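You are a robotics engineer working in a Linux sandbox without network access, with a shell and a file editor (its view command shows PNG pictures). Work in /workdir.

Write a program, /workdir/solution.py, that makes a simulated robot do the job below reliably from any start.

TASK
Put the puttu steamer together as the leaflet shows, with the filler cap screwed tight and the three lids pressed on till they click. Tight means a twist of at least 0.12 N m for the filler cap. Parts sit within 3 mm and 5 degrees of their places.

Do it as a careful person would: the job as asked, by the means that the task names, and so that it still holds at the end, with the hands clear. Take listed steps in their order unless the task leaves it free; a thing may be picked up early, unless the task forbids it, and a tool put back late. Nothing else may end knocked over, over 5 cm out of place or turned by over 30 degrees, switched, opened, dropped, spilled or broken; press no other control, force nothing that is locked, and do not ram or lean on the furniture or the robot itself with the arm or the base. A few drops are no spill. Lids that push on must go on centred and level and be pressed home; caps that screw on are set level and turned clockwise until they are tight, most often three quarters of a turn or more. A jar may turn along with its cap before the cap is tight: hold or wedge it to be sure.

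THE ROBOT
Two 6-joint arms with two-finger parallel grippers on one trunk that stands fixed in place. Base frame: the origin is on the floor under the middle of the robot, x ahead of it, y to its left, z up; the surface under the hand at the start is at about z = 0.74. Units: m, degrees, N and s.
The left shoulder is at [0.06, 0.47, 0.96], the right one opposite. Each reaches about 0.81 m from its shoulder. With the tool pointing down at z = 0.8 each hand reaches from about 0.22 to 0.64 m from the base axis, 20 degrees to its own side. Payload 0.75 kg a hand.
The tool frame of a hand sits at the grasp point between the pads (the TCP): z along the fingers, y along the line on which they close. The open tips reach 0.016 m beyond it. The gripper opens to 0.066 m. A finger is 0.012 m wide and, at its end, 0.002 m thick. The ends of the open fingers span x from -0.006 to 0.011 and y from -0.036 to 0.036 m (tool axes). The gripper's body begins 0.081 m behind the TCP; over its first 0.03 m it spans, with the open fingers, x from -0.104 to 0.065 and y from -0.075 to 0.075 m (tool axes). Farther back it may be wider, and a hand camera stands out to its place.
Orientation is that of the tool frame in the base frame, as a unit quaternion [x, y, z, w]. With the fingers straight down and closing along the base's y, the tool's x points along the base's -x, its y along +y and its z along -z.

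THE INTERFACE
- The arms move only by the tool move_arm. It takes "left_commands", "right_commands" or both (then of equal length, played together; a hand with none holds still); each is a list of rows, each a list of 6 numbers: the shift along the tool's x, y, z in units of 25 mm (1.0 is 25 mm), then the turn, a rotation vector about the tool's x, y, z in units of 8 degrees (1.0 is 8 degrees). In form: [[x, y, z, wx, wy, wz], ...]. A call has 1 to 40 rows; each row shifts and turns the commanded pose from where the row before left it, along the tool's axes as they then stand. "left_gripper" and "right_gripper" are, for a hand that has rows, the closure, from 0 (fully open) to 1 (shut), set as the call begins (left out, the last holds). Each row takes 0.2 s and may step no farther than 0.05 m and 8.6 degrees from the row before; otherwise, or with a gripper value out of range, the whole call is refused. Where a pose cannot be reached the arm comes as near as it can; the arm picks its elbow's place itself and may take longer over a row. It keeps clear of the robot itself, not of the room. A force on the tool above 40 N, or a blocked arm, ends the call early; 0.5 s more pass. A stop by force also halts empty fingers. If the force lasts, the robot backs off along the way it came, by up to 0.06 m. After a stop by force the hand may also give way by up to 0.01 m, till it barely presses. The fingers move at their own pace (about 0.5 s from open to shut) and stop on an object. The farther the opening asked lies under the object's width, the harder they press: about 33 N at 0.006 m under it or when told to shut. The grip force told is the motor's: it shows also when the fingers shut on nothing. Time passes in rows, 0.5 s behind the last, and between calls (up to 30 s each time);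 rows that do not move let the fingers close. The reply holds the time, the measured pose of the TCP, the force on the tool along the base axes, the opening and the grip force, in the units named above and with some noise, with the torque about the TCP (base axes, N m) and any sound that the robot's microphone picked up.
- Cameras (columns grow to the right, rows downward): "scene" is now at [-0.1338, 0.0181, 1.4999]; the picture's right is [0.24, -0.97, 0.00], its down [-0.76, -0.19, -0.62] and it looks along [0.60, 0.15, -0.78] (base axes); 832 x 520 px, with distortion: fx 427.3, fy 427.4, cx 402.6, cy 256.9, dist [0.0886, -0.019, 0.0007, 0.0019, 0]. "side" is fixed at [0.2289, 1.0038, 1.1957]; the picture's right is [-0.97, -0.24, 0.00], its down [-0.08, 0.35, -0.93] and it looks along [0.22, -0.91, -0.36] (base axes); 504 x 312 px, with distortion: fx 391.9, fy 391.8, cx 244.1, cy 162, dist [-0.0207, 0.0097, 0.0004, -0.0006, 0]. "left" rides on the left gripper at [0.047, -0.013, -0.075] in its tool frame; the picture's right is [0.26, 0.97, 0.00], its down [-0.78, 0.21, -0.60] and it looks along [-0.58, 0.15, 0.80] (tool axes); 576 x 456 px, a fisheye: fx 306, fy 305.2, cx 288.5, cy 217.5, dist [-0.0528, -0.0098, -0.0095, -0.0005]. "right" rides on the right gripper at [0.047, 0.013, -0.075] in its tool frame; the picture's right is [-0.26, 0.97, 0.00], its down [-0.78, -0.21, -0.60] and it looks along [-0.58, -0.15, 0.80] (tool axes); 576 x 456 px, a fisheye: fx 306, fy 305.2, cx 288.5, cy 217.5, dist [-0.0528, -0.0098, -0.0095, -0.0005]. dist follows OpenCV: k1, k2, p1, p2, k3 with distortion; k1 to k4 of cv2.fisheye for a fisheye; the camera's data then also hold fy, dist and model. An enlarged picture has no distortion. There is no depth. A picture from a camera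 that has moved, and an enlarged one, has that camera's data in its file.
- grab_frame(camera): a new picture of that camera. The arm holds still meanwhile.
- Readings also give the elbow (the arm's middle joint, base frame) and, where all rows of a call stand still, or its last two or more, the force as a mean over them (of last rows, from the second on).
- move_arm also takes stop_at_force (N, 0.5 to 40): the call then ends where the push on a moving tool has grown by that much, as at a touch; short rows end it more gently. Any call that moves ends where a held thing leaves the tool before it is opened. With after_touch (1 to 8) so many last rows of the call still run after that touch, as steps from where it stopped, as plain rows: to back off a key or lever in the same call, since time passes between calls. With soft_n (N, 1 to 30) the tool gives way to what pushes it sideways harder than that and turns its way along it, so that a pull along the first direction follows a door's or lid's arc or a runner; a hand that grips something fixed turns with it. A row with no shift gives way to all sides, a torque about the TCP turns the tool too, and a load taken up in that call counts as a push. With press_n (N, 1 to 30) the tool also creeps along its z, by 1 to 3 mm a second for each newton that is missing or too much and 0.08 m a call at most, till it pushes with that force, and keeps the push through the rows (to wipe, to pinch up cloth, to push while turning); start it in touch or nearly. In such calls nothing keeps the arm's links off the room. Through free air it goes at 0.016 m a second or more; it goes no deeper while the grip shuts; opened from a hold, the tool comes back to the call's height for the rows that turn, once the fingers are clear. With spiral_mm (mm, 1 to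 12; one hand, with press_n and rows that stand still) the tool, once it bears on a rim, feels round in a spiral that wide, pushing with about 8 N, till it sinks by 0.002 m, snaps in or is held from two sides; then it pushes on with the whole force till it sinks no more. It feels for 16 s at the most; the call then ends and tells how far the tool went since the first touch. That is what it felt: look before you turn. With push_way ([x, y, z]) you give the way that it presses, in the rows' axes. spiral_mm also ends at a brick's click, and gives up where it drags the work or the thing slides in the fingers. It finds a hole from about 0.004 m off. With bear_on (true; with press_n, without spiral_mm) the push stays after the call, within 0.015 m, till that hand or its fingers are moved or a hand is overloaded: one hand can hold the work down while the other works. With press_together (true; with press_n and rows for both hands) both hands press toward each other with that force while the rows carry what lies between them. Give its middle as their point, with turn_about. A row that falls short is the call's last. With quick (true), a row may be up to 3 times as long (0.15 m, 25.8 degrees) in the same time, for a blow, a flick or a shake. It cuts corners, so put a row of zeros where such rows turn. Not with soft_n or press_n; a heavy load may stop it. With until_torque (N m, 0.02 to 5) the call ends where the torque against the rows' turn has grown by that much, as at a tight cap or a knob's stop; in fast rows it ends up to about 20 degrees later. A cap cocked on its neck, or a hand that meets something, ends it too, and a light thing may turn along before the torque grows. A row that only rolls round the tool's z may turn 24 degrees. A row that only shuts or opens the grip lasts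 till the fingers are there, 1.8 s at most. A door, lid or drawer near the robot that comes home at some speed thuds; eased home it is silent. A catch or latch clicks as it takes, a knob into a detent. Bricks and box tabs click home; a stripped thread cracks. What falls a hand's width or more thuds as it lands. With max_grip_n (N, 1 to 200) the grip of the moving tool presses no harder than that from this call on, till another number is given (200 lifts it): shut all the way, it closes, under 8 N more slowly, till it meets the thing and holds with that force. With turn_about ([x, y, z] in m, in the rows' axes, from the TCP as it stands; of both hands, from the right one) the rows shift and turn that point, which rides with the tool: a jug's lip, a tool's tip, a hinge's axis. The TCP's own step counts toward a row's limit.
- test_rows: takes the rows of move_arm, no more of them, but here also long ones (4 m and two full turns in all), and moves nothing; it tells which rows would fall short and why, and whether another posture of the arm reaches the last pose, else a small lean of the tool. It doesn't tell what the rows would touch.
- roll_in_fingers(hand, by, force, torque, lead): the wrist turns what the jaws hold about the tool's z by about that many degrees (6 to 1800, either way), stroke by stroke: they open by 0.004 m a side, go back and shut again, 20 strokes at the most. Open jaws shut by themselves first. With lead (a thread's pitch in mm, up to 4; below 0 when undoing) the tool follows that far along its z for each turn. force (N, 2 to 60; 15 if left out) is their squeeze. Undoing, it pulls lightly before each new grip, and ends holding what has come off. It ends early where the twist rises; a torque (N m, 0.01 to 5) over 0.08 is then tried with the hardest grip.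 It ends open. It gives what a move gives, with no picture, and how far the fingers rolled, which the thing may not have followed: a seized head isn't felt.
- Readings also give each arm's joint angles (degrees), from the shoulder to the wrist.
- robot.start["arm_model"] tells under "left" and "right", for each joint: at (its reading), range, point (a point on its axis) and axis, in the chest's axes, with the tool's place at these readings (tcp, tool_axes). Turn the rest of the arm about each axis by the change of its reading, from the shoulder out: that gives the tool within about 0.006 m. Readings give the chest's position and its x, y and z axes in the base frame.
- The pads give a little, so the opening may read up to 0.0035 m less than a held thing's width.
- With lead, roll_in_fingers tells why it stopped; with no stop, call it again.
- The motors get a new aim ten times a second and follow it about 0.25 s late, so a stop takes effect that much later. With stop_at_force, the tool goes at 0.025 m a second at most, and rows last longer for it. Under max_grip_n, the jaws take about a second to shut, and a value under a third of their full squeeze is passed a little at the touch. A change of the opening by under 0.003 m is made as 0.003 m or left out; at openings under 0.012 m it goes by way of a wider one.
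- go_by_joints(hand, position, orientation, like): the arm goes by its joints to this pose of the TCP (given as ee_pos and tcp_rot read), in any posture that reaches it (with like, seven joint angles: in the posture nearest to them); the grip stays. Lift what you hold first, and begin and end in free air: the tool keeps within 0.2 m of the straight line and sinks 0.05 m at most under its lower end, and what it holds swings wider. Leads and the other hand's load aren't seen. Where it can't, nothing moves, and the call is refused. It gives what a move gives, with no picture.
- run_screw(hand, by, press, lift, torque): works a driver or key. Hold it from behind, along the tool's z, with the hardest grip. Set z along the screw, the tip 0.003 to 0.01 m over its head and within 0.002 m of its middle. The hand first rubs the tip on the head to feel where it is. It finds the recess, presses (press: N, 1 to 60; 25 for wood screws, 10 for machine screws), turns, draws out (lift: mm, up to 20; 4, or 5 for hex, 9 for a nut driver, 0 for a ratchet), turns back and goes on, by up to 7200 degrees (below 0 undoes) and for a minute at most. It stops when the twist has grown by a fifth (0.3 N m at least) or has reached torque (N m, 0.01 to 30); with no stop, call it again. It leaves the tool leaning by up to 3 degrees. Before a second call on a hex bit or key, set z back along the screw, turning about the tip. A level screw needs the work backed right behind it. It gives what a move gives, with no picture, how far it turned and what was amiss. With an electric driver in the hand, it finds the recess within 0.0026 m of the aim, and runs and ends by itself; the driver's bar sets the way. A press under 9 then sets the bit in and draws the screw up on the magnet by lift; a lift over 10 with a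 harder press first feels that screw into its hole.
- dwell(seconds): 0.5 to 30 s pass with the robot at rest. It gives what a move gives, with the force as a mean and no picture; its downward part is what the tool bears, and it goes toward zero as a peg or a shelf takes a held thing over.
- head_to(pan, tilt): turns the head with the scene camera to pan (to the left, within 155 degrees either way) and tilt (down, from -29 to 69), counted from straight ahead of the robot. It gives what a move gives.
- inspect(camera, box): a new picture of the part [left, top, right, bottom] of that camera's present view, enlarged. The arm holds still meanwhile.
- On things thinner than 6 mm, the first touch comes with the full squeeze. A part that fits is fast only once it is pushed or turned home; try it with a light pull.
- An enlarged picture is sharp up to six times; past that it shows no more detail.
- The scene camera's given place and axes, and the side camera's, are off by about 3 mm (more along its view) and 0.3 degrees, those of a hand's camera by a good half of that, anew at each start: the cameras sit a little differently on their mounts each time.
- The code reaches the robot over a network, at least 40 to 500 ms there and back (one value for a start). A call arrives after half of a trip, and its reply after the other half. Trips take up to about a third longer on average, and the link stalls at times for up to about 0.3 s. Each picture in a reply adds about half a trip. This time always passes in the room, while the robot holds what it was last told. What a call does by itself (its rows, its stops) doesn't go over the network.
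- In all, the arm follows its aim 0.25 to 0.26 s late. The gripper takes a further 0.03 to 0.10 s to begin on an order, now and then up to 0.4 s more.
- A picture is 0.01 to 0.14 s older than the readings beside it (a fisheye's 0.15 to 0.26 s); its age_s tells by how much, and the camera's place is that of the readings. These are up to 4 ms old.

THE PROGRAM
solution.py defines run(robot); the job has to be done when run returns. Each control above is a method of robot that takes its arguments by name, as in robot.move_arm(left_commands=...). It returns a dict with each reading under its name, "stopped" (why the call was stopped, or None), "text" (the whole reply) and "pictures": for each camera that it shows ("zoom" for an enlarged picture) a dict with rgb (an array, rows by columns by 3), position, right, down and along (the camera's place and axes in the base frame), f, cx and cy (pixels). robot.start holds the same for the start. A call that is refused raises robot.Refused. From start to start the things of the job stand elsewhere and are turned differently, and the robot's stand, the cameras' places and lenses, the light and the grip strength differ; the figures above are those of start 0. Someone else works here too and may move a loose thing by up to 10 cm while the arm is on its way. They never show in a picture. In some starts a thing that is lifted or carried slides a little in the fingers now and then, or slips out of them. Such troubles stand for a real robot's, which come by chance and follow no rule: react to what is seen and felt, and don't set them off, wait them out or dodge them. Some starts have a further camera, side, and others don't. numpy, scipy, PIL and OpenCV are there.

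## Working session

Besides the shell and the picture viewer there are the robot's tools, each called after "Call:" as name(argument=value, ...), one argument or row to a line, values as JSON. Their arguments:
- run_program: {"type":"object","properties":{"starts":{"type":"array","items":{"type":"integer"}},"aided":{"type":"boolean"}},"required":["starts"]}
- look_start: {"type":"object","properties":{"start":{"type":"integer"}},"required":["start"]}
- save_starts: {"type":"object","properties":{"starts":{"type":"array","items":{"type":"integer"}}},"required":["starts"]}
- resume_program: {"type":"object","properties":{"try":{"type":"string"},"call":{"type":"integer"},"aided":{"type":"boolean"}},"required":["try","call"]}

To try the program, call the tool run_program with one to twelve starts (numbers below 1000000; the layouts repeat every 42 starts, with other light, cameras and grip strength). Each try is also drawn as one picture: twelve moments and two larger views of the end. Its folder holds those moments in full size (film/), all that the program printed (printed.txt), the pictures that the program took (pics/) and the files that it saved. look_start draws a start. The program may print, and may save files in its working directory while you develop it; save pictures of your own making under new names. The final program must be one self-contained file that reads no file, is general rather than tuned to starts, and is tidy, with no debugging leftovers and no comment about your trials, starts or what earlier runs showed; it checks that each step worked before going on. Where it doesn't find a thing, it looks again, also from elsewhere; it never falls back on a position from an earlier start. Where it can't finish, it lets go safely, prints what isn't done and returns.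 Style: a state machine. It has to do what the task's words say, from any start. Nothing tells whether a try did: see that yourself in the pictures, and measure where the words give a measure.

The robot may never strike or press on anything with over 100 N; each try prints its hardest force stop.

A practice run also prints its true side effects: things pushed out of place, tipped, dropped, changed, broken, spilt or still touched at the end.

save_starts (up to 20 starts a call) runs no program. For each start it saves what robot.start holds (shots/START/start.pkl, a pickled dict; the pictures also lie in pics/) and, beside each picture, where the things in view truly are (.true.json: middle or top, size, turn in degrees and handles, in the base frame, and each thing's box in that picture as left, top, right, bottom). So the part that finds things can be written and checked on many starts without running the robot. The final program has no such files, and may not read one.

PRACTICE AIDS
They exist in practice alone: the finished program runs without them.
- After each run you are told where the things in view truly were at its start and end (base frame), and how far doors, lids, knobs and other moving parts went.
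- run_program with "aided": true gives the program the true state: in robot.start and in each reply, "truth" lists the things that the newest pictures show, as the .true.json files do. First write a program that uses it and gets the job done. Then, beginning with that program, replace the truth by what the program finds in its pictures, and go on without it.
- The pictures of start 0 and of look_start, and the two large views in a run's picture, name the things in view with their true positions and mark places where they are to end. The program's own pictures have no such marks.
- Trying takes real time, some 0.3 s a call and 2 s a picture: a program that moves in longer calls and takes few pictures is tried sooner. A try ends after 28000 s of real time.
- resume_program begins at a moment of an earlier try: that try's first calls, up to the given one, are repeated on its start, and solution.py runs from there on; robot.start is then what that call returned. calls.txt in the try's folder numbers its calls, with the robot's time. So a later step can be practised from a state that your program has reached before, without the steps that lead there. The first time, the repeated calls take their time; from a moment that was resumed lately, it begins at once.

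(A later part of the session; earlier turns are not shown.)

```bash
cd /workdir; cat src/30_vision.py src/50_scene.py
```

```text
# ---------------------------------------------------------------- pictures, and fitting the parts' edges to them

def camera_pose(pic):
    axes = Rotation.from_matrix(np.column_stack([pic["right"], pic["down"], pic["along"]]))
    return pose(pic["position"], axes.as_matrix())


class View:
    """A picture and the frame of its camera. free marks the pixels that may show parts."""

    def __init__(self, pic, camera):
        self.rgb, self.camera = pic["rgb"], camera
        self.size = np.array(self.rgb.shape[1::-1])
        self.f = np.array([pic["f"], pic.get("fy", pic["f"])])
        self.centre = np.array([pic["cx"], pic["cy"]])
        self.dist, self.fisheye = pic.get("dist"), pic.get("model") == "fisheye"
        self.free = np.zeros(self.rgb.shape[:2], np.uint8)
        self.free[3:-3, 3:-3] = 1
        if self.fisheye:
            rows, cols = np.indices(self.free.shape)
            self.free[np.hypot(cols - self.centre[0], rows - self.centre[1]) > 0.96 * self.f[0]] = 0
        self.image = np.sqrt(self.rgb.astype(np.float32) + 12) * 24
        self.smooth = cv2.GaussianBlur(self.image, (0, 0), 0.7)
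        self.maps = {}

    def project(self, points):
        c = apply(inverse(self.camera.T), points)
        if self.fisheye:
            r = norm(c[..., :2]) + 1e-12
            angle = np.minimum(np.arctan2(r, c[..., 2]), 1.3)
            xy = c[..., :2] * (angle * np.polyval(np.r_[self.dist[::-1], 1], angle ** 2) / r)[..., None]
        else:
            xy = c[..., :2] / np.maximum(c[..., 2:], 1e-3)
            if self.dist is not None:
                k1, k2, p1, p2, k3 = self.dist
                x, y = np.clip(xy[..., 0], -1.8, 1.8), np.clip(xy[..., 1], -1.8, 1.8)
                r2 = x * x + y * y
                gain = 1 + r2 * (k1 + r2 * (k2 + r2 * k3))
                xy = np.stack([x * gain + 2 * p1 * x * y + p2 * (r2 + 2 * x * x),
                               y * gain + 2 * p2 * x * y + p1 * (r2 + 2 * y * y)], -1)
        return xy * self.f + self.centre

    def shows(self, uv):
        at = np.clip(np.round(uv).astype(int), 0, self.size - 1)
        return self.free[at[..., 1], at[..., 0]] > 0

    def cover(self, points, margin):
        """Rule out the part of the picture that a convex body with these corners takes up."""
        hull = cv2.convexHull(np.clip(self.project(points), -9999, 9999).astype(np.int32))
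        cv2.fillConvexPoly(self.free, hull, 0)
        cv2.polylines(self.free, [hull], True, 0, 2 * margin)

    def edge_maps(self, blur):
        """For each of eight directions, how surely (0 to 1) an edge across it lies near each pixel."""
        if blur not in self.maps:
            if 0 not in self.maps:
                soft = cv2.GaussianBlur(self.image, (0, 0), 1.0)
                dx, dy = cv2.Sobel(soft, -1, 1, 0) / 8, cv2.Sobel(soft, -1, 0, 1) / 8
                xx, yy, xy = (dx * dx).sum(2), (dy * dy).sum(2), (dx * dy).sum(2)
                way, strength = 0.5 * np.arctan2(2 * xy, xx - yy), np.hypot(xx - yy, 2 * xy)
                sure = strength / (strength + 20 + 12 * np.median(strength))
                self.maps[0] = [(sure * np.cos(way - k * np.pi / 8) ** 12).astype(np.float32) for k in range(8)]
            disc = cv2.getStructuringElement(cv2.MORPH_ELLIPSE, (2 * (blur // 2) + 1,) * 2)
            maps = np.array([cv2.GaussianBlur(cv2.dilate(m, disc), (0, 0), 0.5 * blur) for m in self.maps[0]])
            maps[:, self.free == 0] = 0.2
            self.maps[blur] = maps
        return self.maps[blur]

    def edges_across(self, uv, normal, reach):
        """The edges on a line across each point: offsets in pixels, and how sure each is (0 where there is none)."""
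        steps = np.arange(-reach - 1.5, reach + 1.6, 0.5)
        line = steps[None, :, None] * normal[:, None]
        along = normal[:, ::-1] * (1, -1)
        colour = sum(cv2.remap(self.smooth, ((uv + k * along)[:, None] + line).astype(np.float32), None,
                               cv2.INTER_LINEAR, borderMode=cv2.BORDER_REPLICATE) for k in (-1.5, 0, 1.5)) / 3
        slope = norm(colour[:, 4:] - colour[:, :-4])
        before, here, after = slope[:, :-2], slope[:, 1:-1], slope[:, 2:]
        peak = (here >= before) & (here > after)
        offset = steps[3:-3] + 0.25 * peak * (before - after) / np.minimum(before - 2 * here + after, -1e-6)
        return offset, peak * here ** 2 / (here ** 2 + 14 * here + 150)


class Trace:
    """The edge points of a part that a view should show, some pixels apart, and how they move with the part."""

    def __init__(self, view, part, points, ways, weights):
        self.view, self.part, self.weights = view, part, weights
        self.uv = view.project(points)
        slope = np.stack(view.project(points + 1e-5 * np.eye(3)[:, None]) - self.uv, -1) / 1e-5
        self.normal = unit((slope @ ways[..., None])[..., 0])[:, ::-1] * (1, -1)
        self.motion = np.concatenate([slope, np.cross((points - part.pos)[:, None], slope)], -1)

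    def moves(self, twists):
        return (self.motion.reshape(-1, 6).astype(np.float32) @ twists.astype(np.float32)).reshape(len(self.uv), 2, -1)

    def scores(self, twists, blur):
        """How much of it lies on edges after each of the twists (in columns)."""
        moves = self.moves(twists)
        cols, rows = (np.clip(moves[:, k] + self.uv[:, k, None] + 0.5, 0, self.view.size[k] - 1).astype(int) for k in (0, 1))
        way = np.round(np.arctan2(self.normal[:, 1], self.normal[:, 0]) * 8 / np.pi).astype(int) % 8
        return self.weights @ self.view.edge_maps(blur)[way[:, None], rows, cols]


def traces(view, parts, others, pixels):
    """The traces of the parts in a view, without what they and the others hide."""
    eye, found = view.camera.pos, []
    for index, part in enumerate(parts):
        points, ways, weights = part.outline(eye, pixels / view.f[0])
        found.append((points, ways, weights, np.full(len(points), index)))
    columns = [np.concatenate(column) for column in zip(*found)]
    keep = view.shows(view.project(columns[0]))
    for part in list(parts) + list(others):
        keep[keep] = ~part.hides(columns[0][keep], eye)
    chosen = [keep & (columns[3] == index) for index in range(len(parts))]
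    return [Trace(view, part, *(column[mine] for column in columns[:3]))
            for part, mine in zip(parts, chosen) if mine.sum() >= 4]


class Fit:
    """Corrects the belief till the edges of the parts lie on those in the views. The others only hide things."""

    def __init__(self, views, parts, others=()):
        self.views, self.parts, self.others = views, parts, others
        self.belief = parts[0].belief
        self.start = self.belief.x.copy()
        self.root = np.linalg.cholesky(self.belief.cov + 1e-14 * np.eye(len(self.start)))
        self.u, self.cov = np.zeros(len(self.start)), np.eye(len(self.start))
        self.hits = []

    def traces(self, pixels):
        """Each trace with the twist of its part against its camera per standard deviation."""
        return [(trace, trace.part.slope_against(view.camera) @ self.root)
                for view in self.views for trace in traces(view, self.parts, self.others, pixels)]

    def move(self, step):
        self.u = self.u + step
        self.belief.x[:] = self.start + self.root @ self.u

    def search(self, rounds=7, draws=2000):
        """Find the edges roughly, anywhere within the belief's uncertainty."""
        random, lines = np.random.default_rng(0), self.traces(9)
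        if not lines:
            return self
        sway = sum(slope.T @ np.einsum("pia,pib->ab", trace.motion, trace.motion) @ slope / len(trace.uv)
                   for trace, slope in lines)
        size, ways = np.linalg.eigh(sway)
        ways = ways[:, size > 1.5][:, -14:]
        cov = 1.5 * np.eye(ways.shape[1])
        for _ in range(rounds if ways.size else 0):
            tries = np.linalg.cholesky(cov) @ random.standard_normal((len(cov), draws))
            tries[:, 0] = 0
            score, widest = -0.5 * ((tries + (self.u @ ways)[:, None]) ** 2).sum(0), 0
            for trace, slope in lines:
                twists = slope @ ways @ tries
                swept = np.median(trace.moves(twists[:, :50]).std(2))
                score += trace.scores(twists, int(np.clip(swept / 3.5, 1, 5)))
                widest = max(widest, swept)
            best = tries[:, np.argsort(-score)[:30]]
            self.move(ways @ best[:, 0])
            cov = 0.02 * (best - best[:, :1]) @ (best - best[:, :1]).T + 0.1 * cov
            if widest < 1.5:
                break
            lines = self.traces(9)
        return self

    def refine(self, widths=(3.0, 1.8, 1.2, 1.0)):
        """Lay the edges exactly."""
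        for width in widths:
            lines = [(trace, slope, (trace.normal[..., None] * trace.motion).sum(1))
                     + trace.view.edges_across(trace.uv, trace.normal, np.ceil(3 * width))
                     for trace, slope in self.traces(4)]
            step = np.zeros(len(self.u))
            for _ in range(4):
                matrix, pull, self.hits = np.eye(len(step)), -self.u, []
                for trace, slope, across, offset, sure in lines:
                    miss = offset - (across @ (slope @ step))[:, None]
                    merit = sure * np.exp(-0.5 * (miss / width) ** 2)
                    pick = np.arange(len(merit)), merit.argmax(1)
                    weighted = across.T * trace.weights * merit[pick] / (3 * width ** 2)
                    matrix += slope.T @ (weighted @ across) @ slope
                    pull = pull + slope.T @ (weighted @ offset[pick])
                    self.hits.append((trace, (sure * (abs(miss) < 1.2)).max(1) > 0.2))
                step = np.linalg.solve(matrix, pull)
            self.cov = np.linalg.inv(matrix)
            self.move(step)
        return self

    def match(self, part=None, view=None):
        """The share of the edges in sight that were found, and how many points are in sight."""
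        mine = [(trace.weights, hit) for trace, hit in self.hits if part in (None, trace.part) and view in (None, trace.view)]
        if not mine:
            return 0.0, 0
        weights, hit = (np.concatenate(column) for column in zip(*mine))
        return weights @ hit / weights.sum(), len(hit)

    def merit(self):
        return sum(trace.weights @ (hit - 0.5) for trace, hit in self.hits)

    def accept(self):
        self.move(0)
        cov = self.root @ self.cov @ self.root.T
        self.belief.cov[:] = (cov + cov.T) / 2

    def undo(self):
        self.belief.x[:] = self.start


# ---------------------------------------------------------------- finding the parts and keeping track of them

WORK_AREA = (0.18, 0.74), (-0.45, 0.69)
BOARD_HEIGHT = 0.75
STANDING = spread((2.5, 2.5, 0.4), (0.15, 0.15, 1.0))


class Scene:
    """The arms, the cameras and the parts that have been found."""

    def __init__(self, robot):
        self.robot, self.belief = robot, Belief()
        self.left, self.right = self.arms = [Arm(robot, self.belief, name) for name in ("left", "right")]
        self.head, self.board = Frame(self.belief), Frame(self.belief)
        self.board.put(None, pose(UP * BOARD_HEIGHT), spread((0, 0, 5), 0))
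        self.parts, self.doubted = [], set()
        self.missing = [Part(self.belief, kind) for kind, count in COUNT.items() for _ in range(count)]
        self.overview, self.last_seen = None, np.r_[np.mean(WORK_AREA, 1), BOARD_HEIGHT]

    def all(self, kind):
        return [part for part in self.parts if part.kind == kind]

    # -- pictures

    def aim_head(self):
        way = np.r_[np.mean(WORK_AREA, 1), BOARD_HEIGHT] - self.robot.start["pictures"]["scene"]["position"]
        self.robot.head_to(pan=float(np.degrees(np.arctan2(way[1], way[0]))),
                           tilt=float(np.degrees(np.arctan2(-way[2], norm(way[:2])))))
        self.robot.dwell(seconds=0.5)
        pic = self.robot.grab_frame(camera="scene")["pictures"]["scene"]
        self.head.put(None, camera_pose(pic), spread(3, 0.3))
        self.overview = View(pic, self.head)

    def zoom(self, points):
        """An enlarged picture from the head that takes in these points, without what the arms hide."""
        uv, size = self.overview.project(points), self.overview.size
        half = np.minimum(max((np.ptp(uv, axis=0) / size).max(), 1 / 6), 1) * size / 2
        middle = np.clip((uv.min(0) + uv.max(0)) / 2, half, size - half)
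        box = np.r_[middle - half, middle + half].round().astype(int).tolist()
        view = View(self.robot.inspect(camera="scene", box=box)["pictures"]["zoom"], self.head)
        for arm in self.arms:
            places = arm.chain(arm.q + arm.play(arm.q))[0]
            for piece in finger_pieces(arm.gap) + [box_points(box) for box in BODY]:
                view.cover(apply(arm.T, piece.reshape(-1, 3)), 3)
            for link in (places[1:3], places[2:4]):
                view.cover(padded(link, 0.045), 3)
        return view

    def zoom_on(self, parts, margin=0.015):
        return self.zoom(padded(np.vstack([part.skin for part in parts]), margin))

    def hand_view(self, arm):
        view = View(self.robot.grab_frame(camera=arm.name)["pictures"][arm.name], arm.camera)
        for piece in finger_pieces(arm.gap):
            view.cover(apply(arm.T, piece.reshape(-1, 3)), 4)
        return view

    # -- the search

    def search_from(self, arm, target):
        """Search for the missing parts around a point, with a hand's camera."""
        view = self.hand_view(arm)
        self.explain([view], [], 0)
        self.find([(view, np.add.outer(target[:2], (-0.1, 0.1)))])

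    def stand(self, part, pos, cov=STANDING, yaw=0.0):
        part.put(self.board, pose(np.r_[pos[:2], self.board.pos[2]], spin(2, yaw)), cov)

    def spots(self, view, part, area):
        """The places in an area where the view has most edges like those of the part, if it were shifted there."""
        cell, grid, eye = 0.05, np.linspace(-0.025, 0.025, 21), view.camera.pos
        twists = np.zeros((6, grid.size ** 2))
        twists[:2] = np.reshape(np.meshgrid(grid, grid), (2, -1))
        found, was = [], part.T
        for x, y in itertools.product(*(np.arange(low + cell / 2, high + cell / 2, cell) for low, high in area)):
            part.put(part.parent, pose((x, y, was[2, 3]), was[:3, :3]), part.slack)
            points, ways, weights = part.outline(eye, (14 if part.kind in ("pot", "plate") else 6) * MM / norm(part.pos - eye))
            keep = ~part.hides(points, eye)
            if part.kind == "plate":
                keep &= abs(norm((points - part.pos)[:, :2]) - 0.05) > 0.03
            trace = Trace(view, part, points[keep], ways[keep], weights[keep])
            scores = trace.scores(twists, 2) / trace.weights.sum()
            found.append((scores.max(), np.array([x, y]) + twists[:2, scores.argmax()]))
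        part.put(part.parent, was, part.slack)
        return sorted(found, key=lambda spot: -spot[0])

    def fit_standing(self, view, part, place):
        """Fit a part that stands near this place; the pose and the share of its edges that were found."""
        results = []
        for yaw in np.radians(np.arange(0, 120, 15) if part.kind == "plate" else [0]):
            self.stand(part, place, spread((2.5, 2.5, 3), (0.15, 0.15, 6 * (part.kind == "plate"))), yaw)
            fit = Fit([view], [part], self.near(part)).search(3, 300).refine((2.0, 1.3, 1.0))
            results.append((self.evidence(fit), part.T))
            fit.undo()
        return max(results, key=lambda result: result[0])

    @staticmethod
    def evidence(fit):
        """The share of a single part's edges that were found, less if most of it is out of sight."""
        (view,), (part,), (match, count) = fit.views, fit.parts, fit.match()
        eye = view.camera.pos
        points = part.outline(eye, 4 / view.f[0])[0]
        return match * min(1.0, 0.5 + 0.7 * count / (~part.hides(points, eye)).sum()) * (count > 25)

    def near(self, part):
        return [other for other in self.parts if other is not part and norm(other.middle - part.middle) < 0.3]

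    def overlaps(self, part):
        core = (part.skin + part.middle) / 2
        return any(other.distance(part.skin).min() < -0.004 or norm(other.middle - core).min() < 0.6 * RADIUS[other.kind] * MM
                   for other in self.near(part))

    def confirm(self, part, T, view, least):
        """Count a part that may stand at T as found if it does; without a view, a close look is taken."""
        part.put(self.board, T, spread((3, 3, 5), (0.3, 0.3, 2 * (part.kind == "plate"))))
        if self.overlaps(part):
            return False
        view = view or self.zoom_on([part])
        fit = Fit([view], [part], self.near(part)).search().refine()
        found, evidence = part.T, self.evidence(fit)
        sunk = part.kind == "tube" and part.pos[2] < self.board.pos[2] - 0.006
        fit.undo()
        note("confirm", part.kind, found[:3, 3], (evidence, fit.match()[1]))
        if evidence < least:
            return False
        if not sunk:
            ray = found[:3, 3] - view.camera.pos
            level = found[:3, 3] + ray * (self.board.pos[2] - found[2, 3]) / ray[2]
            self.stand(part, level, yaw=np.arctan2(found[1, 0], found[0, 0]))
        else:
            part.put(self.board, found, spread(4, 0.3))
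        Fit([view], [part], self.near(part)).search().refine().accept()
        self.missing.remove(part)
        self.parts.append(part)
        return True

    def tiles(self):
        """Pictures from the head that cover the work area, each with its piece of that."""
        cuts = [np.linspace(low, high, 1 + int(np.ceil((high - low) / most))) for (low, high), most in zip(WORK_AREA, (0.3, 0.4))]
        areas = [(across, along) for across in zip(cuts[0], cuts[0][1:]) for along in zip(cuts[1], cuts[1][1:])]
        return [(self.zoom(padded(np.array(list(itertools.product(*area, (0.75, 0.87)))), 0.06)), area) for area in areas]

    def find(self, tiles, least=0.8):
        """Search the pictures for the missing parts, standing upright."""
        for kind in COUNT:
            wanted = [part for part in self.missing if part.kind == kind]
            if not wanted:
                continue
            self.stand(wanted[0], (0, 0))
            spots = sorted((spot + (view,) for view, area in tiles for spot in self.spots(view, wanted[0], area)),
                           key=lambda spot: -spot[0])
            places, fits = [], []
            for score, place, view in spots:
                self.stand(wanted[0], place)
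                if score > 0.45 and len(places) < len(wanted) + 4 and all(norm(place - other) > 0.012 for other in places) \
                        and not self.overlaps(wanted[0]):
                    places.append(place)
                    fits.append(self.fit_standing(view, wanted[0], place) + (view,))
                    if sum(fit[0] > 0.9 for fit in fits) == len(wanted):
                        break
            for match, T, view in sorted(fits, key=lambda fit: -fit[0]):
                plain = view.fisheye or match > 0.92 and kind not in ("pot", "plate", "tube")
                if wanted and match > least and self.confirm(wanted[0], T, view if plain else None, least - 0.1):
                    wanted.pop(0)

    # -- keeping track

    def pile(self, part):
        """The part and those that it bears."""
        return [other for other in self.parts if part in other.stack]

    def lose(self, part):
        for rider in self.pile(part):
            self.parts.remove(rider)
            self.missing.append(rider)
        self.last_seen = part.pos

    def look(self, focus, arm=None, head=True, least=0.55, else_at=()):
        """Correct the belief from fresh pictures; tells whether the parts in focus were about where they should be,
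        or the first of them at one of the other poses given."""
        views = ([self.hand_view(arm)] if arm else []) + ([self.zoom_on(focus)] if head and focus else [])
        if len(else_at):
            self.pick_pose(views, focus[0], focus[1:], [focus[0].T] + list(else_at))
        return self.explain(views, focus, least)

    def pick_pose(self, views, part, bearers, poses):
        """Put a part at the pose near which it fits the views best; the first is the likeliest."""
        poses, pile, merits = inverse(part.parent.T) @ poses, self.pile(part), []
        if bearers:
            self.explain(views, bearers, 0.55, pile)
        for local in poses:
            part.put(part.parent, part.parent.T @ local, part.slack)
            fit = Fit(views, pile, self.near(part)).search(5, 600).refine((2.0, 1.3, 1.0))
            match, count = fit.match()
            merits.append(match - 1 / np.sqrt(count + 1) + 0.08 * (not merits))
            fit.undo()
            note("pose", part.kind, match, count)
            if merits[-1] > 0.84:
                break
        part.put(part.parent, part.parent.T @ poses[np.argmax(merits)], part.slack)

    def explain(self, views, focus, least, unsure=()):
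        """Fit all but the unsure parts to the views, allowing those in focus more and more freedom till they match."""
        for part in self.parts:
            part.loosen(spread(0.04, 0.01))
        cov, fits = self.belief.cov.copy(), []
        for freedom in (0, 1, 3):
            for part in {bearer for part in focus for bearer in part.stack}:
                part.loosen(freedom ** 2 * part.slack)
            fit = Fit(views, [part for part in self.parts if part not in unsure], unsure).search(8, 2000 * (1 + freedom)).refine()
            each = [fit.match(part, view) for part in focus + [None] for view in views]
            seen = all(match > 0.55 or count < 40 for match, count in map(fit.match, focus)) \
                and all(match > least and count > 15 for match, count in map(fit.match, focus[:1])) and fit.match()[0] > 0.55
            note("look", fit, focus, seen, freedom)
            fit.undo()
            self.belief.cov[:] = cov
            if seen:
                fits.append((fit.merit() - 5 * freedom, fit))
                if all(match > 0.75 - 10 / max(count, 1) for match, count in each) \
                        and all(fit.match(part)[0] > 0.88 for part in focus if isinstance(part.parent, Arm)):
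                    break
        if fits:
            fit = max(fits, key=lambda pair: pair[0])[1]
            fit.accept()
            self.doubted |= {part for part in self.parts if fit.match(part)[0] < 0.3 and fit.match(part)[1] > 60}
        return bool(fits)

    def retrace(self, plate):
        """Find the plate on the pot again, after it has turned or both have been moved."""
        pot, area = plate.parent, np.add.outer(plate.pos[:2], (-0.125, 0.125))
        place = self.spots(self.zoom(padded(plate.skin, 0.11)), plate, area)[0][1]
        self.stand(pot, pot.pos[:2] + place - plate.pos[:2], yaw=pot.yaw)
        return self.look([plate], else_at=plate.T @ pose(rot=spin(2, np.radians(sorted(range(-180, 180, 10), key=abs)[1:]))))

    def review(self):
        """With the arms aside: give up the parts that are gone from their places, and search for all that are missing."""
        for plate in self.all("plate"):
            if isinstance(plate.parent, Part) and (self.look([plate], least=0.7) or self.retrace(plate)):
                self.doubted -= set(plate.stack)
        tiles = self.tiles()
        fit = Fit([view for view, _ in tiles], self.parts).refine()
        fit.undo()
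        for part in list(self.parts):
            match, count = fit.match(part)
            exposed = part.parent is self.board and len(self.pile(part)) == 1 or part.kind == "tube"
            if part in self.parts and (exposed and match < 0.6 and count > 30 or part in self.doubted) \
                    and not isinstance(part.stack[-1].parent, Arm) and not self.look([part]):
                note("lost", part.kind, part.pos, match, count)
                self.lose(part)
        self.doubted = set()
        self.find(tiles)
```

```bash
cd /workdir; cat src/40_arm.py; 
```

```text
# ---------------------------------------------------------------- the arms

UPPER_ARM, FOREARM, HAND = 0.30594, 0.3, 0.1998
ELBOW_BEND = np.radians(11.31)
JOINT_RANGE = np.radians([[-175, 175], [-92.7, 81.3], [-9.3, 166.7], [-175, 175], [-105, 126], [-175, 175]])
OPEN = 0.066
BRISK = 0.2  # m/s; faster moves need quick rows
CAMERA_ON_LEFT_HAND = pose((0.0471, -0.0128, -0.0745), spin(2, np.radians(-14.83)) @ spin(1, np.radians(-36.65)) @ spin(2, np.pi / 2))
STIFFNESS = np.array([63.0, 370.0, 330.0, 15.0, 55.0, 15.0])  # N m per radian
FRICTION = np.radians([0.14, 0.68, 0.38, 0.15, 0.24, 0.14])  # how far a moving joint trails its aim
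LOADED = np.radians([0.0, 0.066, 0.0, 0.0, 0.0, 0.0])  # and how much farther per N m of weight beyond 8
SAG = np.radians([0.0, 0.112, 0.02, 0.78, 0.42, 0.0])  # how far it hangs under its aim, per N m of weight
DROOP = np.radians([0.0, 0.0, 0.22, 0.0, 0.05, 0.0])  # and with no weight
CREEP = np.array([5.0, 22.0, 20.0])  # s in which the first three joints creep up to an aim within their friction

# A finger's sections (z, x range, range of y beyond the pad) and the boxes of the gripper's body, mm in tool axes.
FINGER = np.array([(16, -4, 8, 0, 2), (-15, -14, 18, 3.5, 13), (-42, -23, 27, 7, 23), (-55, -25, 35, 8.5, 26), (-80, -22, 24, 9, 26)])
FINGERTIPS = np.array([2, 0, 16]) * MM
BODY = [((-33, 33), (-75, 75), (-125, -81)), ((-35, 35), (-50, 50), (-215, -125)),
        ((25, 67), (-33, 33), (-115, -72)), ((-104, -25), (-30, 30), (-140, -83))]


def finger_pieces(gap):
    """The corners of convex pieces that make up the two fingers, in the tool's frame."""
    sections = [np.array([(x * MM, side * (gap / 2 + y * MM), z * MM) for x in (x0, x1) for y in (y0, y1)])
                for side in (1, -1) for z, x0, x1, y0, y1 in FINGER]
    return [np.linspace(sections[k], sections[k + 1], 7) for k in range(len(sections) - 1) if k != len(FINGER) - 1]


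def finger_points(gap):
    corners = np.concatenate(finger_pieces(gap))
    return np.concatenate([corners, (corners[:, :2] + corners[:, 2:]) / 2], 1).reshape(-1, 3)


def box_points(box):
    grid = np.stack(np.meshgrid(*(np.linspace(low, high, (high - low) // 15 + 2) for low, high in box)), -1).reshape(-1, 3)
    return grid[((grid == grid.min(0)) | (grid == grid.max(0))).any(1)] * MM


BODY_POINTS = np.vstack([box_points(box) for box in BODY])


class Arm:
    """One arm. Its angles q are those that the motors read; T is where the tool truly is thought to be."""

    def __init__(self, robot, belief, name):
        self.robot, self.belief, self.name = robot, belief, name
        self.side = 1 if name == "left" else -1
        self.shoulder = np.round(np.add(robot.start["arm_model"][name]["point"][1], robot.start["chest position"]), 3)
        self.slot = belief.slot(13)
        belief.cov[self.slot, self.slot] = np.diag(np.r_[np.radians([1.2, 0.8, 0.8, 2.5, 1.2, 2.5, 0.04, 0.06, 0.4, 0.6]), [0.5 * MM] * 3] ** 2)
        self.read(robot.start)
        self.aim = self.q.copy()
        self.bias, self.closure, self.sure = -DROOP, 0.0, False
        self.load, self.parked, self.heard = None, False, ""
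        mirror = np.diag([1, self.side, 1, 1]) @ CAMERA_ON_LEFT_HAND @ np.diag([self.side, 1, 1, 1])
        self.camera = Frame(belief)
        self.camera.put(self, self.T @ mirror, spread(1.5, 0.2))

    # -- geometry

    def chain(self, q):
        """For true angles: each joint's place and axis, and the tool's pose."""
        place, rot, places, axes = self.shoulder + 0 * q[..., :3], np.eye(3), [], []
        for k, (axis, length) in enumerate(zip((2, 1, 1, 2, 1, 2), (0, UPPER_ARM, FOREARM, 0, 0, HAND))):
            rot = rot @ spin(axis, q[..., k])
            places.append(place)
            axes.append(rot[..., axis])
            place = place + length * rot[..., 2]
        return np.stack(places, -2), np.stack(axes, -2), pose(place, rot)

    def angles(self, T):
        """The true angles for tool poses, with the elbow up; NaN where the arm is too short."""
        wrist = T[..., :3, 3] - HAND * T[..., :3, 2] - self.shoulder
        way, span = np.arctan2(wrist[..., 1], wrist[..., 0]), norm(wrist)
        cosine = (span ** 2 - UPPER_ARM ** 2 - FOREARM ** 2) / (2 * UPPER_ARM * FOREARM)
        elbow = np.arccos(np.where(abs(cosine) < 1, cosine, np.nan))
        lean = np.arccos(wrist[..., 2] / span) - np.arctan2(FOREARM * np.sin(elbow), UPPER_ARM + FOREARM * np.cos(elbow))
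        rest = np.swapaxes(spin(2, way) @ spin(1, lean + elbow), -1, -2) @ T[..., :3, :3]
        return np.stack([way, lean, elbow, np.arctan2(rest[..., 1, 2], rest[..., 0, 2]),
                         np.arccos(np.clip(rest[..., 2, 2], -1, 1)), np.arctan2(rest[..., 2, 1], -rest[..., 2, 0])], -1)

    def jacobian(self, q):
        places, axes, T = self.chain(q)
        return np.hstack([np.cross(axes, T[:3, 3] - places), axes]).T

    def weight_torques(self, q):
        places, axes, T = self.chain(q)
        masses = ((places[..., 2, :], 0.9, 1), (places[..., 3, :], 1.0, 2), (T[..., :3, 3] - 0.12 * T[..., :3, 2], 0.9, 4))
        return sum((np.cross(at[..., None, :] - places, -9.8 * mass * UP) * axes).sum(-1) * (np.arange(6) <= last)
                   for at, mass, last in masses)

    def play(self, q):
        """By how much the true angles differ from those that are read."""
        error = self.belief.x[self.slot]
        return error[:6] + self.weight_torques(q) * np.r_[0, error[6:10], 0]

    def tool(self, q):
        return shifted(self.chain(q + self.play(q))[2], self.belief.x[self.slot][10:])

    def solve(self, T):
        """The readings at which the tool truly is at T."""
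        true = self.angles(shifted(T, -self.belief.x[self.slot][10:]))
        return true - self.play(true - self.play(true))

    @property
    def T(self):
        key = self.q.tobytes() + self.belief.x[self.slot].tobytes()
        if key != self.known[0]:
            self.known = key, self.tool(self.q)
        return self.known[1]

    @property
    def pos(self):
        return self.T[:3, 3]

    def slope(self):
        jacobian, out = self.jacobian(self.q + self.play(self.q)), np.zeros((6, len(self.belief.x)))
        out[:, self.slot] = np.hstack([jacobian, (jacobian * self.weight_torques(self.q))[:, 1:5], np.eye(6, 3)])
        return out

    # -- motion

    def read(self, reply):
        mine = {key[len(self.name) + 1:]: value for key, value in reply.items() if key.startswith(self.name + "_")}
        q = np.radians(np.delete(mine["joint angles"], 2)) * (-self.side, 1, 1, -self.side, 1, -self.side)
        q[1:3] += ELBOW_BEND, -ELBOW_BEND
        told = pose(mine["ee_pos"], Rotation.from_quat(mine["tcp_rot"]).as_matrix())
        weighted = self.jacobian(q).T * (25, 25, 25, 1, 1, 1)
        self.q = q + np.linalg.solve(weighted @ self.jacobian(q) + np.eye(6), weighted @ twist_between(self.chain(q)[2], told))
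        self.gap, self.force, self.torque = mine["finger_gap"], np.array(mine["contact_force"]), np.array(mine["ft_torque"])
        self.known = None, None

    def call(self, control, **arguments):
        reply = getattr(self.robot, control)(**arguments)
        self.read(reply)
        self.heard += str(reply.get("heard", ""))
        self.belief.cov[self.slot, self.slot] += np.diag(np.r_[np.radians([0.006] * 3 + [0.012] * 3), [0] * 4, [0.05 * MM] * 3] ** 2)
        return reply

    def take_over(self):
        """In free air: make sure of the pose that the motors aim at, which rows only change relatively."""
        self.aim = self.q + self.hang(self.q)
        T = self.chain(self.aim)[2]
        self.call("go_by_joints", hand=self.name, position=T[:3, 3].tolist(),
                  orientation=Rotation.from_matrix(T[:3, :3]).as_quat().tolist())
        self.sure = True

    def send(self, aims, **options):
        """Give the motors these angles, one set a row."""
        options[self.name + "_gripper"] = self.closure
        for first in range(0, len(aims), 40):
            poses = self.chain(np.vstack([self.aim, aims[first:first + 40]]))[2]
            steps = [inverse(before) @ after for before, after in zip(poses, poses[1:])]
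            options[self.name + "_commands"] = [np.r_[step[:3, 3] / 0.025, np.degrees(rotvec(step[:3, :3])) / 8].tolist()
                                                for step in steps]
            reply = self.call("move_arm", **options)
            before, self.aim = self.aim, np.array(aims[first:first + 40][-1])
            if reply["stopped"] and "until_torque" in options:
                self.aim, self.sure = np.r_[before[:5], self.q[5] + self.torque[2] / STIFFNESS[5]], False
                break
            if reply["stopped"]:
                self.aim, self.sure = self.q + self.hang(self.q), False
                raise Trouble(f"the {self.name} arm was stopped: {reply['stopped']}")
        return reply

    def hang(self, q):
        """The lead at which no joint is strained."""
        return self.bias - SAG * self.weight_torques(q)

    def friction(self, q):
        return FRICTION + LOADED * (abs(self.weight_torques(q)) - 8)

    def pressing(self, q, force):
        """The aim at which the tool, held up at the posture q, pushes straight down with that force."""
        lead = -force * self.jacobian(q)[2] / STIFFNESS
        return q + self.hang(q) + lead + np.clip(4 * lead, -FRICTION, FRICTION)

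    def relax(self):
        self.send([self.q + self.hang(self.q)] * 2)

    def roll_to(self, angle, pace, **options):
        """Turn the last joint alone to that angle, by pace degrees a row."""
        goal = np.r_[self.aim[:5], np.radians(angle)]
        rows = int(np.ceil(abs(angle - np.degrees(self.aim[5])) / pace))
        return self.send(np.vstack([np.linspace(self.aim, goal, rows + 1)[1:], goal]), **options)

    def dip(self, angle):
        """Sink by the shoulder alone, which strays less than a move of all joints."""
        start, lead = self.q + self.hang(self.q), np.eye(6)[1] * self.friction(self.q)
        goal = start + np.eye(6)[1] * angle
        self.send(np.vstack([np.linspace(start + lead, goal + lead, 5), goal + lead, goal + lead, goal]))

    def paced(self, path, speed, room):
        """Postures along a path, one a row, that start and end gently and are slow where there is little room."""
        fine = np.vstack([np.linspace(a, b, 12 + int(abs(b - a).max() / 0.02))[:-1] for a, b in zip(path, path[1:])] + [path[-1]])
        poses = self.chain(fine)[2]
        turned = np.arccos(np.clip(((poses[1:, :3, :3] * poses[:-1, :3, :3]).sum((1, 2)) - 1) / 2, -1, 1))
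        rows = np.maximum(norm(np.diff(poses[:, :3, 3], axis=0)) / (0.2 * speed), turned / (0.33 if speed > BRISK else min(0.12, 2.5 * speed)))
        if room:
            rows /= np.clip(minimum_filter1d(room(fine[1:]), 7) / 0.03, 0.45, 1) ** 2
        clock = np.r_[0, np.cumsum(rows + 1e-9)]
        count = np.arange(1, np.ceil(clock[-1] + 1.2) + 1)
        times = np.cumsum(np.minimum(1, 0.45 * np.minimum(count, count[::-1])))
        return np.column_stack([np.interp(times * clock[-1] / times[-1], clock, joint) for joint in fine.T])

    def follow(self, legs, speed, free=True, room=None):
        """Go along these legs of readings, leading each joint by its friction, and come to rest unstrained."""
        path = self.q[None]
        for leg in legs:
            path = np.vstack([path, self.paced(np.vstack([path[-1], leg]), speed, room)])
        steps = np.diff(path, axis=0)
        way = np.sign(steps) * (np.ptp(path, axis=0) > 0.4 * FRICTION.min())
        aims = path[1:] + self.hang(path[1:]) + way * self.friction(path[1:])
        first = np.linspace(self.aim, aims[0] - steps[0], 2 + int(abs(aims[0] - steps[0] - self.aim).max() / 0.03))[1:]
        self.send(np.vstack([first, aims, aims[-1], aims[-1], path[-1] + self.hang(path[-1])]), quick=speed > BRISK)
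        note("followed", speed, free, *np.degrees([path[-1], path[-1] - self.q, steps.sum(0), steps[-1], aims[-1] - self.q, self.bias]))
        if free:
            moved = abs(steps[-3:].sum(0)) > 1.5 * FRICTION
            self.bias += 0.25 * moved * np.clip(path[-1] - self.q, -0.01, 0.01)

    def legs(self, *goals):
        """Legs of readings that take the tool straight from here to each of these poses in turn; None if it can't."""
        legs = []
        for start, goal in zip((self.T,) + goals, goals):
            twist = twist_between(start, goal)
            shares = np.linspace(0, 1, 2 + int(norm(twist[:3]) / 0.01 + norm(twist[3:]) / 0.05))[1:]
            legs.append(self.solve(np.array([pose(start[:3, 3] + s * twist[:3], turn(s * twist[3:]) @ start[:3, :3]) for s in shares])))
        path = np.vstack([self.q] + legs)
        return legs if within_range(path[1:], 0.5).all() and abs(np.diff(path, axis=0)).max() < 1 else None

    def go_straight(self, goals, speed, free=True):
        legs = self.legs(*goals)
        if not legs:
            raise Trouble(f"the {self.name} arm doesn't reach there")
        self.follow(legs, speed, free)

    def settle(self, point, goal, across, along):
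        """Bring a point of the tool's frame that near to the goal, across and in height."""
        boost, friction, leeway = np.ones(3), self.friction(self.q)[:3], np.array([across, across, along])
        for _ in range(8):
            now, before = apply(self.T, point), self.q[:3]
            miss = (goal - now) / leeway
            if norm(miss) < 1:
                break
            slope = carried(self.jacobian(self.q), now - self.pos)[:3, :3] / leeway[:, None]
            step = np.linalg.pinv(slope * (1, 0, 1)) @ miss  # the shoulder only moves by jumps, so do without it if that will do
            if norm(slope @ step - miss) > 0.7:
                step = np.linalg.solve(slope, miss)
            jump = abs(step) > FRICTION[:3] * (0.5, 0.05, 0.5)
            lead = np.where(jump, step + np.sign(step) * friction * boost, 0.85 * np.clip(step * CREEP / 2, -friction, friction))
            rest = self.q + self.hang(self.q)
            self.send([rest + np.pad(lead, (0, 3))] * (4 if jump.any() else 11) + [rest + np.pad(step, (0, 3))])
            note("settle", miss * leeway / MM, np.degrees(step), np.degrees(lead), np.degrees(self.q[:3] - before))
            boost = np.where(jump & ((self.q[:3] - before) * step < 0.4 * step ** 2), boost + 0.25, 1)

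    def pause(self, rows, **options):
        return self.send([self.aim] * rows, **options)

    def set_opening(self, gap):
        """The fingers go there during the next move."""
        self.closure = float(np.clip(1 - gap / OPEN, 0, 1))

    def open_to(self, gap):
        self.set_opening(gap)
        self.pause(1)

    def shut(self, force):
        self.closure, self.heard = 1.0, ""
        self.pause(5 if force < 8 else 2, max_grip_n=force)


def within_range(q, margin):
    return ((q > JOINT_RANGE[:, 0] + np.radians(margin)) & (q < JOINT_RANGE[:, 1] - np.radians(margin))).all(-1)
```

```bash
cd /workdir; cat src/60_plan.py; 
```

```text
# ---------------------------------------------------------------- planning grips and ways

# How each part is held: that point along the finger lies at that height on the part, with the tips no lower than
# floor (mm); the opening before and the force; the leans of the tool to choose from, best first (degrees; below 0
# the camera is on the upper side, from where it sees down through the part).
Grip = namedtuple("Grip", "pad height floor width opening force leans")
GRIPS = {
    "plate": Grip(4, 27, 13, 18, 34, 40, (0, 10, -10, 20, -20)),
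    "cap": Grip(8, 9.5, 2, 25.8, 42, 30, (0, -15, 15, 30, -30)),
    "ring": Grip(14, 6.9, 1.2, 5.7, 18, 200, (0, -10, 10, -20, 20, 30)),
    "tube": Grip(0, 135, 100, 50, 66, 25, (-30, -38, -22, -46, 20, 30, 40, 50)),
    "sleeve": Grip(2, 37, 15, 59.6, 66, 15, (-30, -22, -38, -46, 20, 30, 40, 50)),
    "sieve": Grip(5, 118, 100, 10.8, 32, 25, (-30, -38, -46, -54, 30, 40, 50, 60)),
    "lid": Grip(8, 21, 11.5, 15.8, 34, 40, (-20, -30, 10, 20, 30, -40, 40, 50)),
}
# What fits closely is hooked on: held askew with its low side beyond the rim, drawn against that and then swung down.
# For each stage: its height over the rim, its shift toward the high side (mm) and its tilt (degrees).
HOOKS = {
    "ring": [(14, -4.5, 22), (3, -4.5, 22), (2, 1.0, 22), (-4.8, 1.0, 2)],
    "sleeve": [(16, -5, 22), (4.5, -5, 22), (4.5, 4, 22), (-8, 4, 3), (-14, 0, 0)],
    "lid": [(16, -5, 22), (4.5, -5, 22), (4.5, 3, 22), (-4, 3, 0), (-4, 0, 0)],
}
HOVER = 0.03
RING_WALL = 25.1
Seat = namedtuple("Seat", "holder offset stroke spare within yaws")
Way = namedtuple("Way", "cost lean yaw q short")
ANY_YAW = np.radians(np.arange(0, 360, 10))


def hold_for(kind, lean):
    """The part's pose in the tool's frame when it is held with that lean."""
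    grip, lean = GRIPS[kind], np.radians(lean)
    height = max(grip.height, grip.floor + (16 - grip.pad) * np.cos(lean) + 6 * abs(np.sin(lean)))
    aside = {"cap": (0, 0), "ring": (2, -RING_WALL)}.get(kind, (2, 0))  # the cap on the wrist's axis, the soft ring by its wall
    return pose(np.r_[aside, grip.pad] * MM) @ inverse(pose(UP * height * MM, spin(1, np.pi - lean)))


def presented(part):
    """The pose in which the fingers take a part, and the turns about its axis to choose from."""
    if part.kind != "ring" or part.axis[2] > 0.98 or not isinstance(part.parent, Part):
        return part.T, ANY_YAW
    high = unit(-part.axis * (1, 1, 0))  # a ring that hangs on a nozzle is taken by its high side, and the pinch levels it
    tilt = 0.14 * (high @ unit(part.parent.pos - part.pos) > 0.2)  # away from the cap
    rot = turn(tilt * np.cross(high, UP)) @ np.column_stack([np.cross(high, UP), high, UP])
    pinched = part.middle + RING_WALL * MM * swing(UP, part.axis) @ high
    pinched[2] = max(pinched[2] - 0.002, part.parent.at(NOZZLE_TOP - 0.6 + 10 * tilt)[2])
    return pose(pinched - rot @ (0, RING_WALL, HEIGHT["ring"] / 2) * MM, rot), np.radians([0, 8, -8, 16, -16])


def parted(kind, less=0):
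    """The opening at which the fingers let go of a part."""
    return min(OPEN, (GRIPS[kind].width + (24 if kind == "ring" else 10) - less) * MM)


def bare(hold):
    """How much of a held part stands out below the fingertips (mm)."""
    return apply(inverse(hold), FINGERTIPS)[2] / MM


def strain(q):
    """A cost for postures near a limit or a singularity; infinite for those that won't do."""
    degrees = np.degrees(q)
    cost = (np.maximum(40 - degrees[..., 2], 0) / 15) ** 2 + (np.maximum(30 - degrees[..., 4], 0) / 12) ** 2 \
        + (degrees[..., 3] / 40) ** 2 + abs(degrees[..., 5]) / 2000 + (np.maximum(abs(degrees[..., 5]) - 160, 0) / 12) ** 2
    return np.where(within_range(q, 5) & (degrees[..., 2] > 15) & (degrees[..., 4] > 10), cost, np.inf)


class Planner:
    def __init__(self, scene):
        self.scene, self.failed = scene, []

    def distance(self, points, parts, most=0.03):
        """For each set of points, how near it comes to the parts."""
        least = np.full(len(points), most)
        low, high = points.min((0, 1)), points.max((0, 1))
        for part in parts:
            middle, reach = part.middle, part.extent + most
            if norm(middle - np.clip(middle, low, high)) < reach:
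                close = ((points - middle) ** 2).sum(-1) < reach ** 2
                if close.any():
                    np.minimum.at(least, np.nonzero(close)[0], part.distance(points[close]))
        return least

    def clearance(self, arm, q, gap, held=None, hold=None, met=()):
        """At each posture, how near the arm and what it holds come to other things, and the hand to what is to be met."""
        tools = arm.tool(q)
        places = arm.chain(q + arm.play(q))[0]
        forearm = places[:, 3, None] + np.linspace(0, 1, 12)[:, None] * (places[:, 2] - places[:, 3])[:, None]
        hand = apply(tools, np.vstack([finger_points(gap), BODY_POINTS]))
        load = [apply(tools @ hold, SKIN[held.kind])] if held else []
        parts = [part for part in self.scene.parts if part is not held]
        others, touched = [part for part in parts if part not in met], [part for part in parts if part in met]
        ground = min([self.scene.board.pos[2]] + [part.skin[:, 2].min() for part in touched])
        wide = [self.distance(points, others) for points in [hand] + load] + [self.distance(forearm, parts, 0.08) - 0.045]
        if not met:
            wide += [points[..., 2].min(1) - ground for points in [hand] + load]
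        return np.min(wide, 0), np.minimum(self.distance(hand, touched), hand[..., 2].min(1) - ground + 0.002)

    def ways(self, arm, target, hold, yaws, heights, check, lean=None, tries=7):
        """The best few ways to have a part, held so, at the target and at the heights above it."""
        tools = target @ pose(rot=spin(2, yaws)) @ inverse(hold)
        q = arm.solve(shifted(tools[:, None], heights[:, None] * UP))
        costs = strain(q).max(1) + np.where(abs(np.diff(q, axis=1)).max((1, 2)) < 1, 0, np.inf)
        for failed in self.failed:
            costs += 1.5 * (abs(q[:, -1] - failed).max(1) < 0.25)
        found, order = [], np.argsort(costs)
        for k in np.r_[order[::3], order[1::3], order[2::3]] if lean == 0 or lean is None else order:
            if np.isfinite(costs[k]) and sum(way.cost < costs[k] + 1 for way in found) < tries:
                cost, short = check(q[k])
                if np.isfinite(cost):
                    found.append(Way(costs[k] + cost, lean, yaws[k], q[k], short))
        return sorted(found, key=lambda way: way.cost)

    def ways_to_take(self, arm, part, lean):
        hung = part.kind == "ring" and isinstance(part.parent, Part)
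        met = part.stack + self.scene.all("cap") * hung

        def check(q):
            wide, close = self.clearance(arm, q, GRIPS[part.kind].opening * MM, met=met)
            return (crowding(wide.min()) if wide.min() > 0.004 and close.min() > -0.001 * hung else np.inf), 0.0

        (target, yaws), hold = presented(part), hold_for(part.kind, lean)
        return self.ways(arm, target, hold, yaws, np.array([0, 0.3, 0.6, 1]) * hover(target @ inverse(hold), part.top), check, lean)

    def met_at(self, seat):
        """What bears a seat, and what is already on its axis."""
        bearers, at = getattr(seat.holder, "stack", [seat.holder]), seat_pose(seat)[:3, 3]
        return bearers + [part for part in self.scene.parts if norm((part.pos - at)[:2]) < 0.01]

    def hooking(self, arm, part, hold, seat, tool, margin):
        """The cost and the tool's poses of the best way to hook a part on, from where the tool holds it level on the rim."""
        level, best = tool @ hold, (np.inf, None)
        inward = unit((arm.shoulder - level[:3, 3]) * (1, 1, 0))
        for high in [unit(tool[:3, 1] * (1, 1, 0))] if part.kind == "ring" else [inward, -inward]:
            tools = np.array([pose(level[:3, 3] + (max(up, -0.2 - bare(hold)) * UP + aside * high) * MM,
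                                   turn(np.radians(tilt) * np.cross(high, UP)) @ level[:3, :3])
                              for up, aside, tilt in HOOKS[part.kind]]) @ inverse(hold)
            q = arm.solve(tools)
            if within_range(q, 1 + 4 * margin).all() and abs(q - arm.solve(tool)).max() < 0.9:
                wide = self.clearance(arm, q, GRIPS[part.kind].width * MM, part, hold, self.met_at(seat))[0].min()
                cost = min(strain(q).max(), 50) + crowding(wide)
                if wide > 0.001 + 0.003 * margin and cost < best[0]:
                    best = cost, tools
        return best

    def ways_to_seat(self, arm, part, hold, seat, lean=None):
        heights = np.r_[np.arange(0, seat.stroke, 0.006 if seat.spare else 0.012), seat.stroke + np.array([0, 0.6]) * HOVER]
        if part.kind == "ring" and seat.spare:
            heights = heights[-2:]
        met, hooked = self.met_at(seat), part.kind in HOOKS and seat.holder is not self.scene.board

        def check(q):
            wide, close = self.clearance(arm, q, parted(part.kind, 4), part, hold, met)
            stop = np.nonzero((wide < 0.004) | (close < {"sieve": 0.0025, "ring": -0.002}.get(part.kind, 0.0005)))[0].max(initial=-1) + 1
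            if stop == len(heights) or heights[stop] > seat.spare:
                return np.inf, 0.0
            tool = arm.tool(q[0])
            if not within_range(arm.solve(shifted(tool, UP * hover(tool, apply(tool @ hold, UP * HEIGHT[part.kind] * MM)[2]))), 3):
                return np.inf, 0.0
            hooking = self.hooking(arm, part, hold, seat, arm.tool(q[-2]), 1)[0] if hooked else 0
            return crowding(wide[stop:]).mean() + (heights[stop] - heights[0]) / 0.012 + 0.3 * hooking, heights[stop]

        return self.ways(arm, seat_pose(seat), hold, seat.yaws, heights, check, lean)

    def transfer(self, arm, part, seat):
        """The best pair of ways to take the part and to seat it, with their cost; None if there is none."""
        best = None
        for rank, lean in enumerate(GRIPS[part.kind].leans):
            if best and best[0] < 0.5 * rank + 1:
                break
            takes = self.ways_to_take(arm, part, lean)
            seats = takes and self.ways_to_seat(arm, part, hold_for(part.kind, lean), seat._replace(yaws=ANY_YAW), lean)
            for take, put in itertools.product(takes, seats):
                askew = abs(wrapped(put.yaw - take.yaw - seat.yaws)).min()
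                cost = 0.5 * rank + take.cost + put.cost + ((take.q[0, 5] - put.q[0, 5]) / 2) ** 2 + (askew / 0.15) ** 2
                if not best or cost < best[0]:
                    best = cost, take, put
        return best

    def viewpoints(self, arm, target, distances):
        """Postures from which a hand's camera looks down at a point."""
        def check(q):
            room = self.clearance(arm, q, OPEN)[0].min()
            return (crowding(room) if room > 0.015 else np.inf), 0.0

        for distance, lean in itertools.product(distances, np.radians([0, -20, 20, 40])):
            ways = self.ways(arm, pose(target), pose((-0.02, 0, distance), spin(1, np.pi - lean)), ANY_YAW, np.array([0, 0.01]), check)
            if ways:
                return [way.q[0] for way in ways]
        return []

    def route(self, arm, goal):
        """Postures that lead from the present one to the goal, well clear of everything, and the room at any posture."""
        hold = arm.load and inverse(arm.T) @ arm.load.T

        def room(q):
            return self.clearance(arm, q, arm.gap, arm.load, hold)[0]

        ends = np.array([arm.q, goal])
        rooms, tips = room(ends), arm.tool(ends)[:, :3, 3]

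        def toll(q):
            tools, left = arm.tool(q), room(q)
            allowed = np.minimum((rooms - 0.002 + 0.06 * norm(tools[:, None, :3, 3] - tips)).min(1), 0.018)
            upright = not arm.load or (tools @ hold)[:, 2, 2] > min(0.8, arm.load.axis[2] - 0.15)
            return np.where(upright & (left >= allowed), 1 + crowding(left - 0.01), np.inf)

        def detours(q, rises, sides):
            shifts = [spin(2, q[0]) @ (-back, aside, up) for up in rises for back in (0, 0.05, 0.11, 0.19) for aside in sides]
            found = arm.solve(shifted(arm.tool(q), np.array(shifts)))
            return found[np.isfinite(strain(found)) & (abs(found - q).max(1) < 1.8)]

        for sides in ((0,), (0, 0.04, -0.04, 0.1, -0.1)):
            nodes = np.vstack([ends] + [detours(q, (0.005, 0.025, 0.05, 0.09, 0.15, 0.23), sides) for q in ends]
                              + [detours(ends.mean(0), (0.08, 0.16, 0.24), sides)])
            way = cheapest_way(nodes[np.isfinite(toll(nodes)) | (np.arange(len(nodes)) < 2)], toll)
            if way is not None:
                return way, room
        raise Trouble(f"no free way for the {arm.name} arm")


def cheapest_way(nodes, toll):
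    """The cheapest way from the first posture to the second by way of the others; toll is a length's cost at a posture."""
    lengths = norm((nodes[:, None] - nodes) * (0.55, 0.55, 0.4, 0.15, 0.25, 0.1)) + 1e-6
    extra = 0.01 * (np.minimum(toll(nodes), 10) - 1)
    costs, checked = 1.1 * lengths + 0.06 + extra + extra[:, None], set()
    for _ in range(600):
        before = dijkstra(costs, indices=1, return_predecessors=True)[1]
        if before[0] < 0:
            break
        route = [0]
        while route[-1] != 1:
            route.append(before[route[-1]])
        unchecked = set(zip(route, route[1:])) - checked
        if not unchecked:
            return nodes[route[1:]]
        for i, j in unchecked:
            shares = (1 - np.cos(np.linspace(0, np.pi, 5 + int(lengths[i, j] / 0.012)))) / 2
            tolls = toll(nodes[i] + shares[:, None] * (nodes[j] - nodes[i]))
            costs[i, j] = costs[j, i] = 0.06 + lengths[i, j] * np.diff(shares) @ (tolls[1:] + tolls[:-1]) / 2
            checked |= {(i, j), (j, i)}
    return None


def hover(tool, top):
    """How far a tool has to rise from its grip for the fingertips to be well above that height."""
    return max(1.2 * HOVER, top + 0.04 - tool[2, 3])


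def crowding(room):
    return (np.maximum(0.02 - room, 0) / 0.008) ** 2


def seat_pose(seat):
    return seat.holder.T @ pose(np.asarray(seat.offset) * MM)
```

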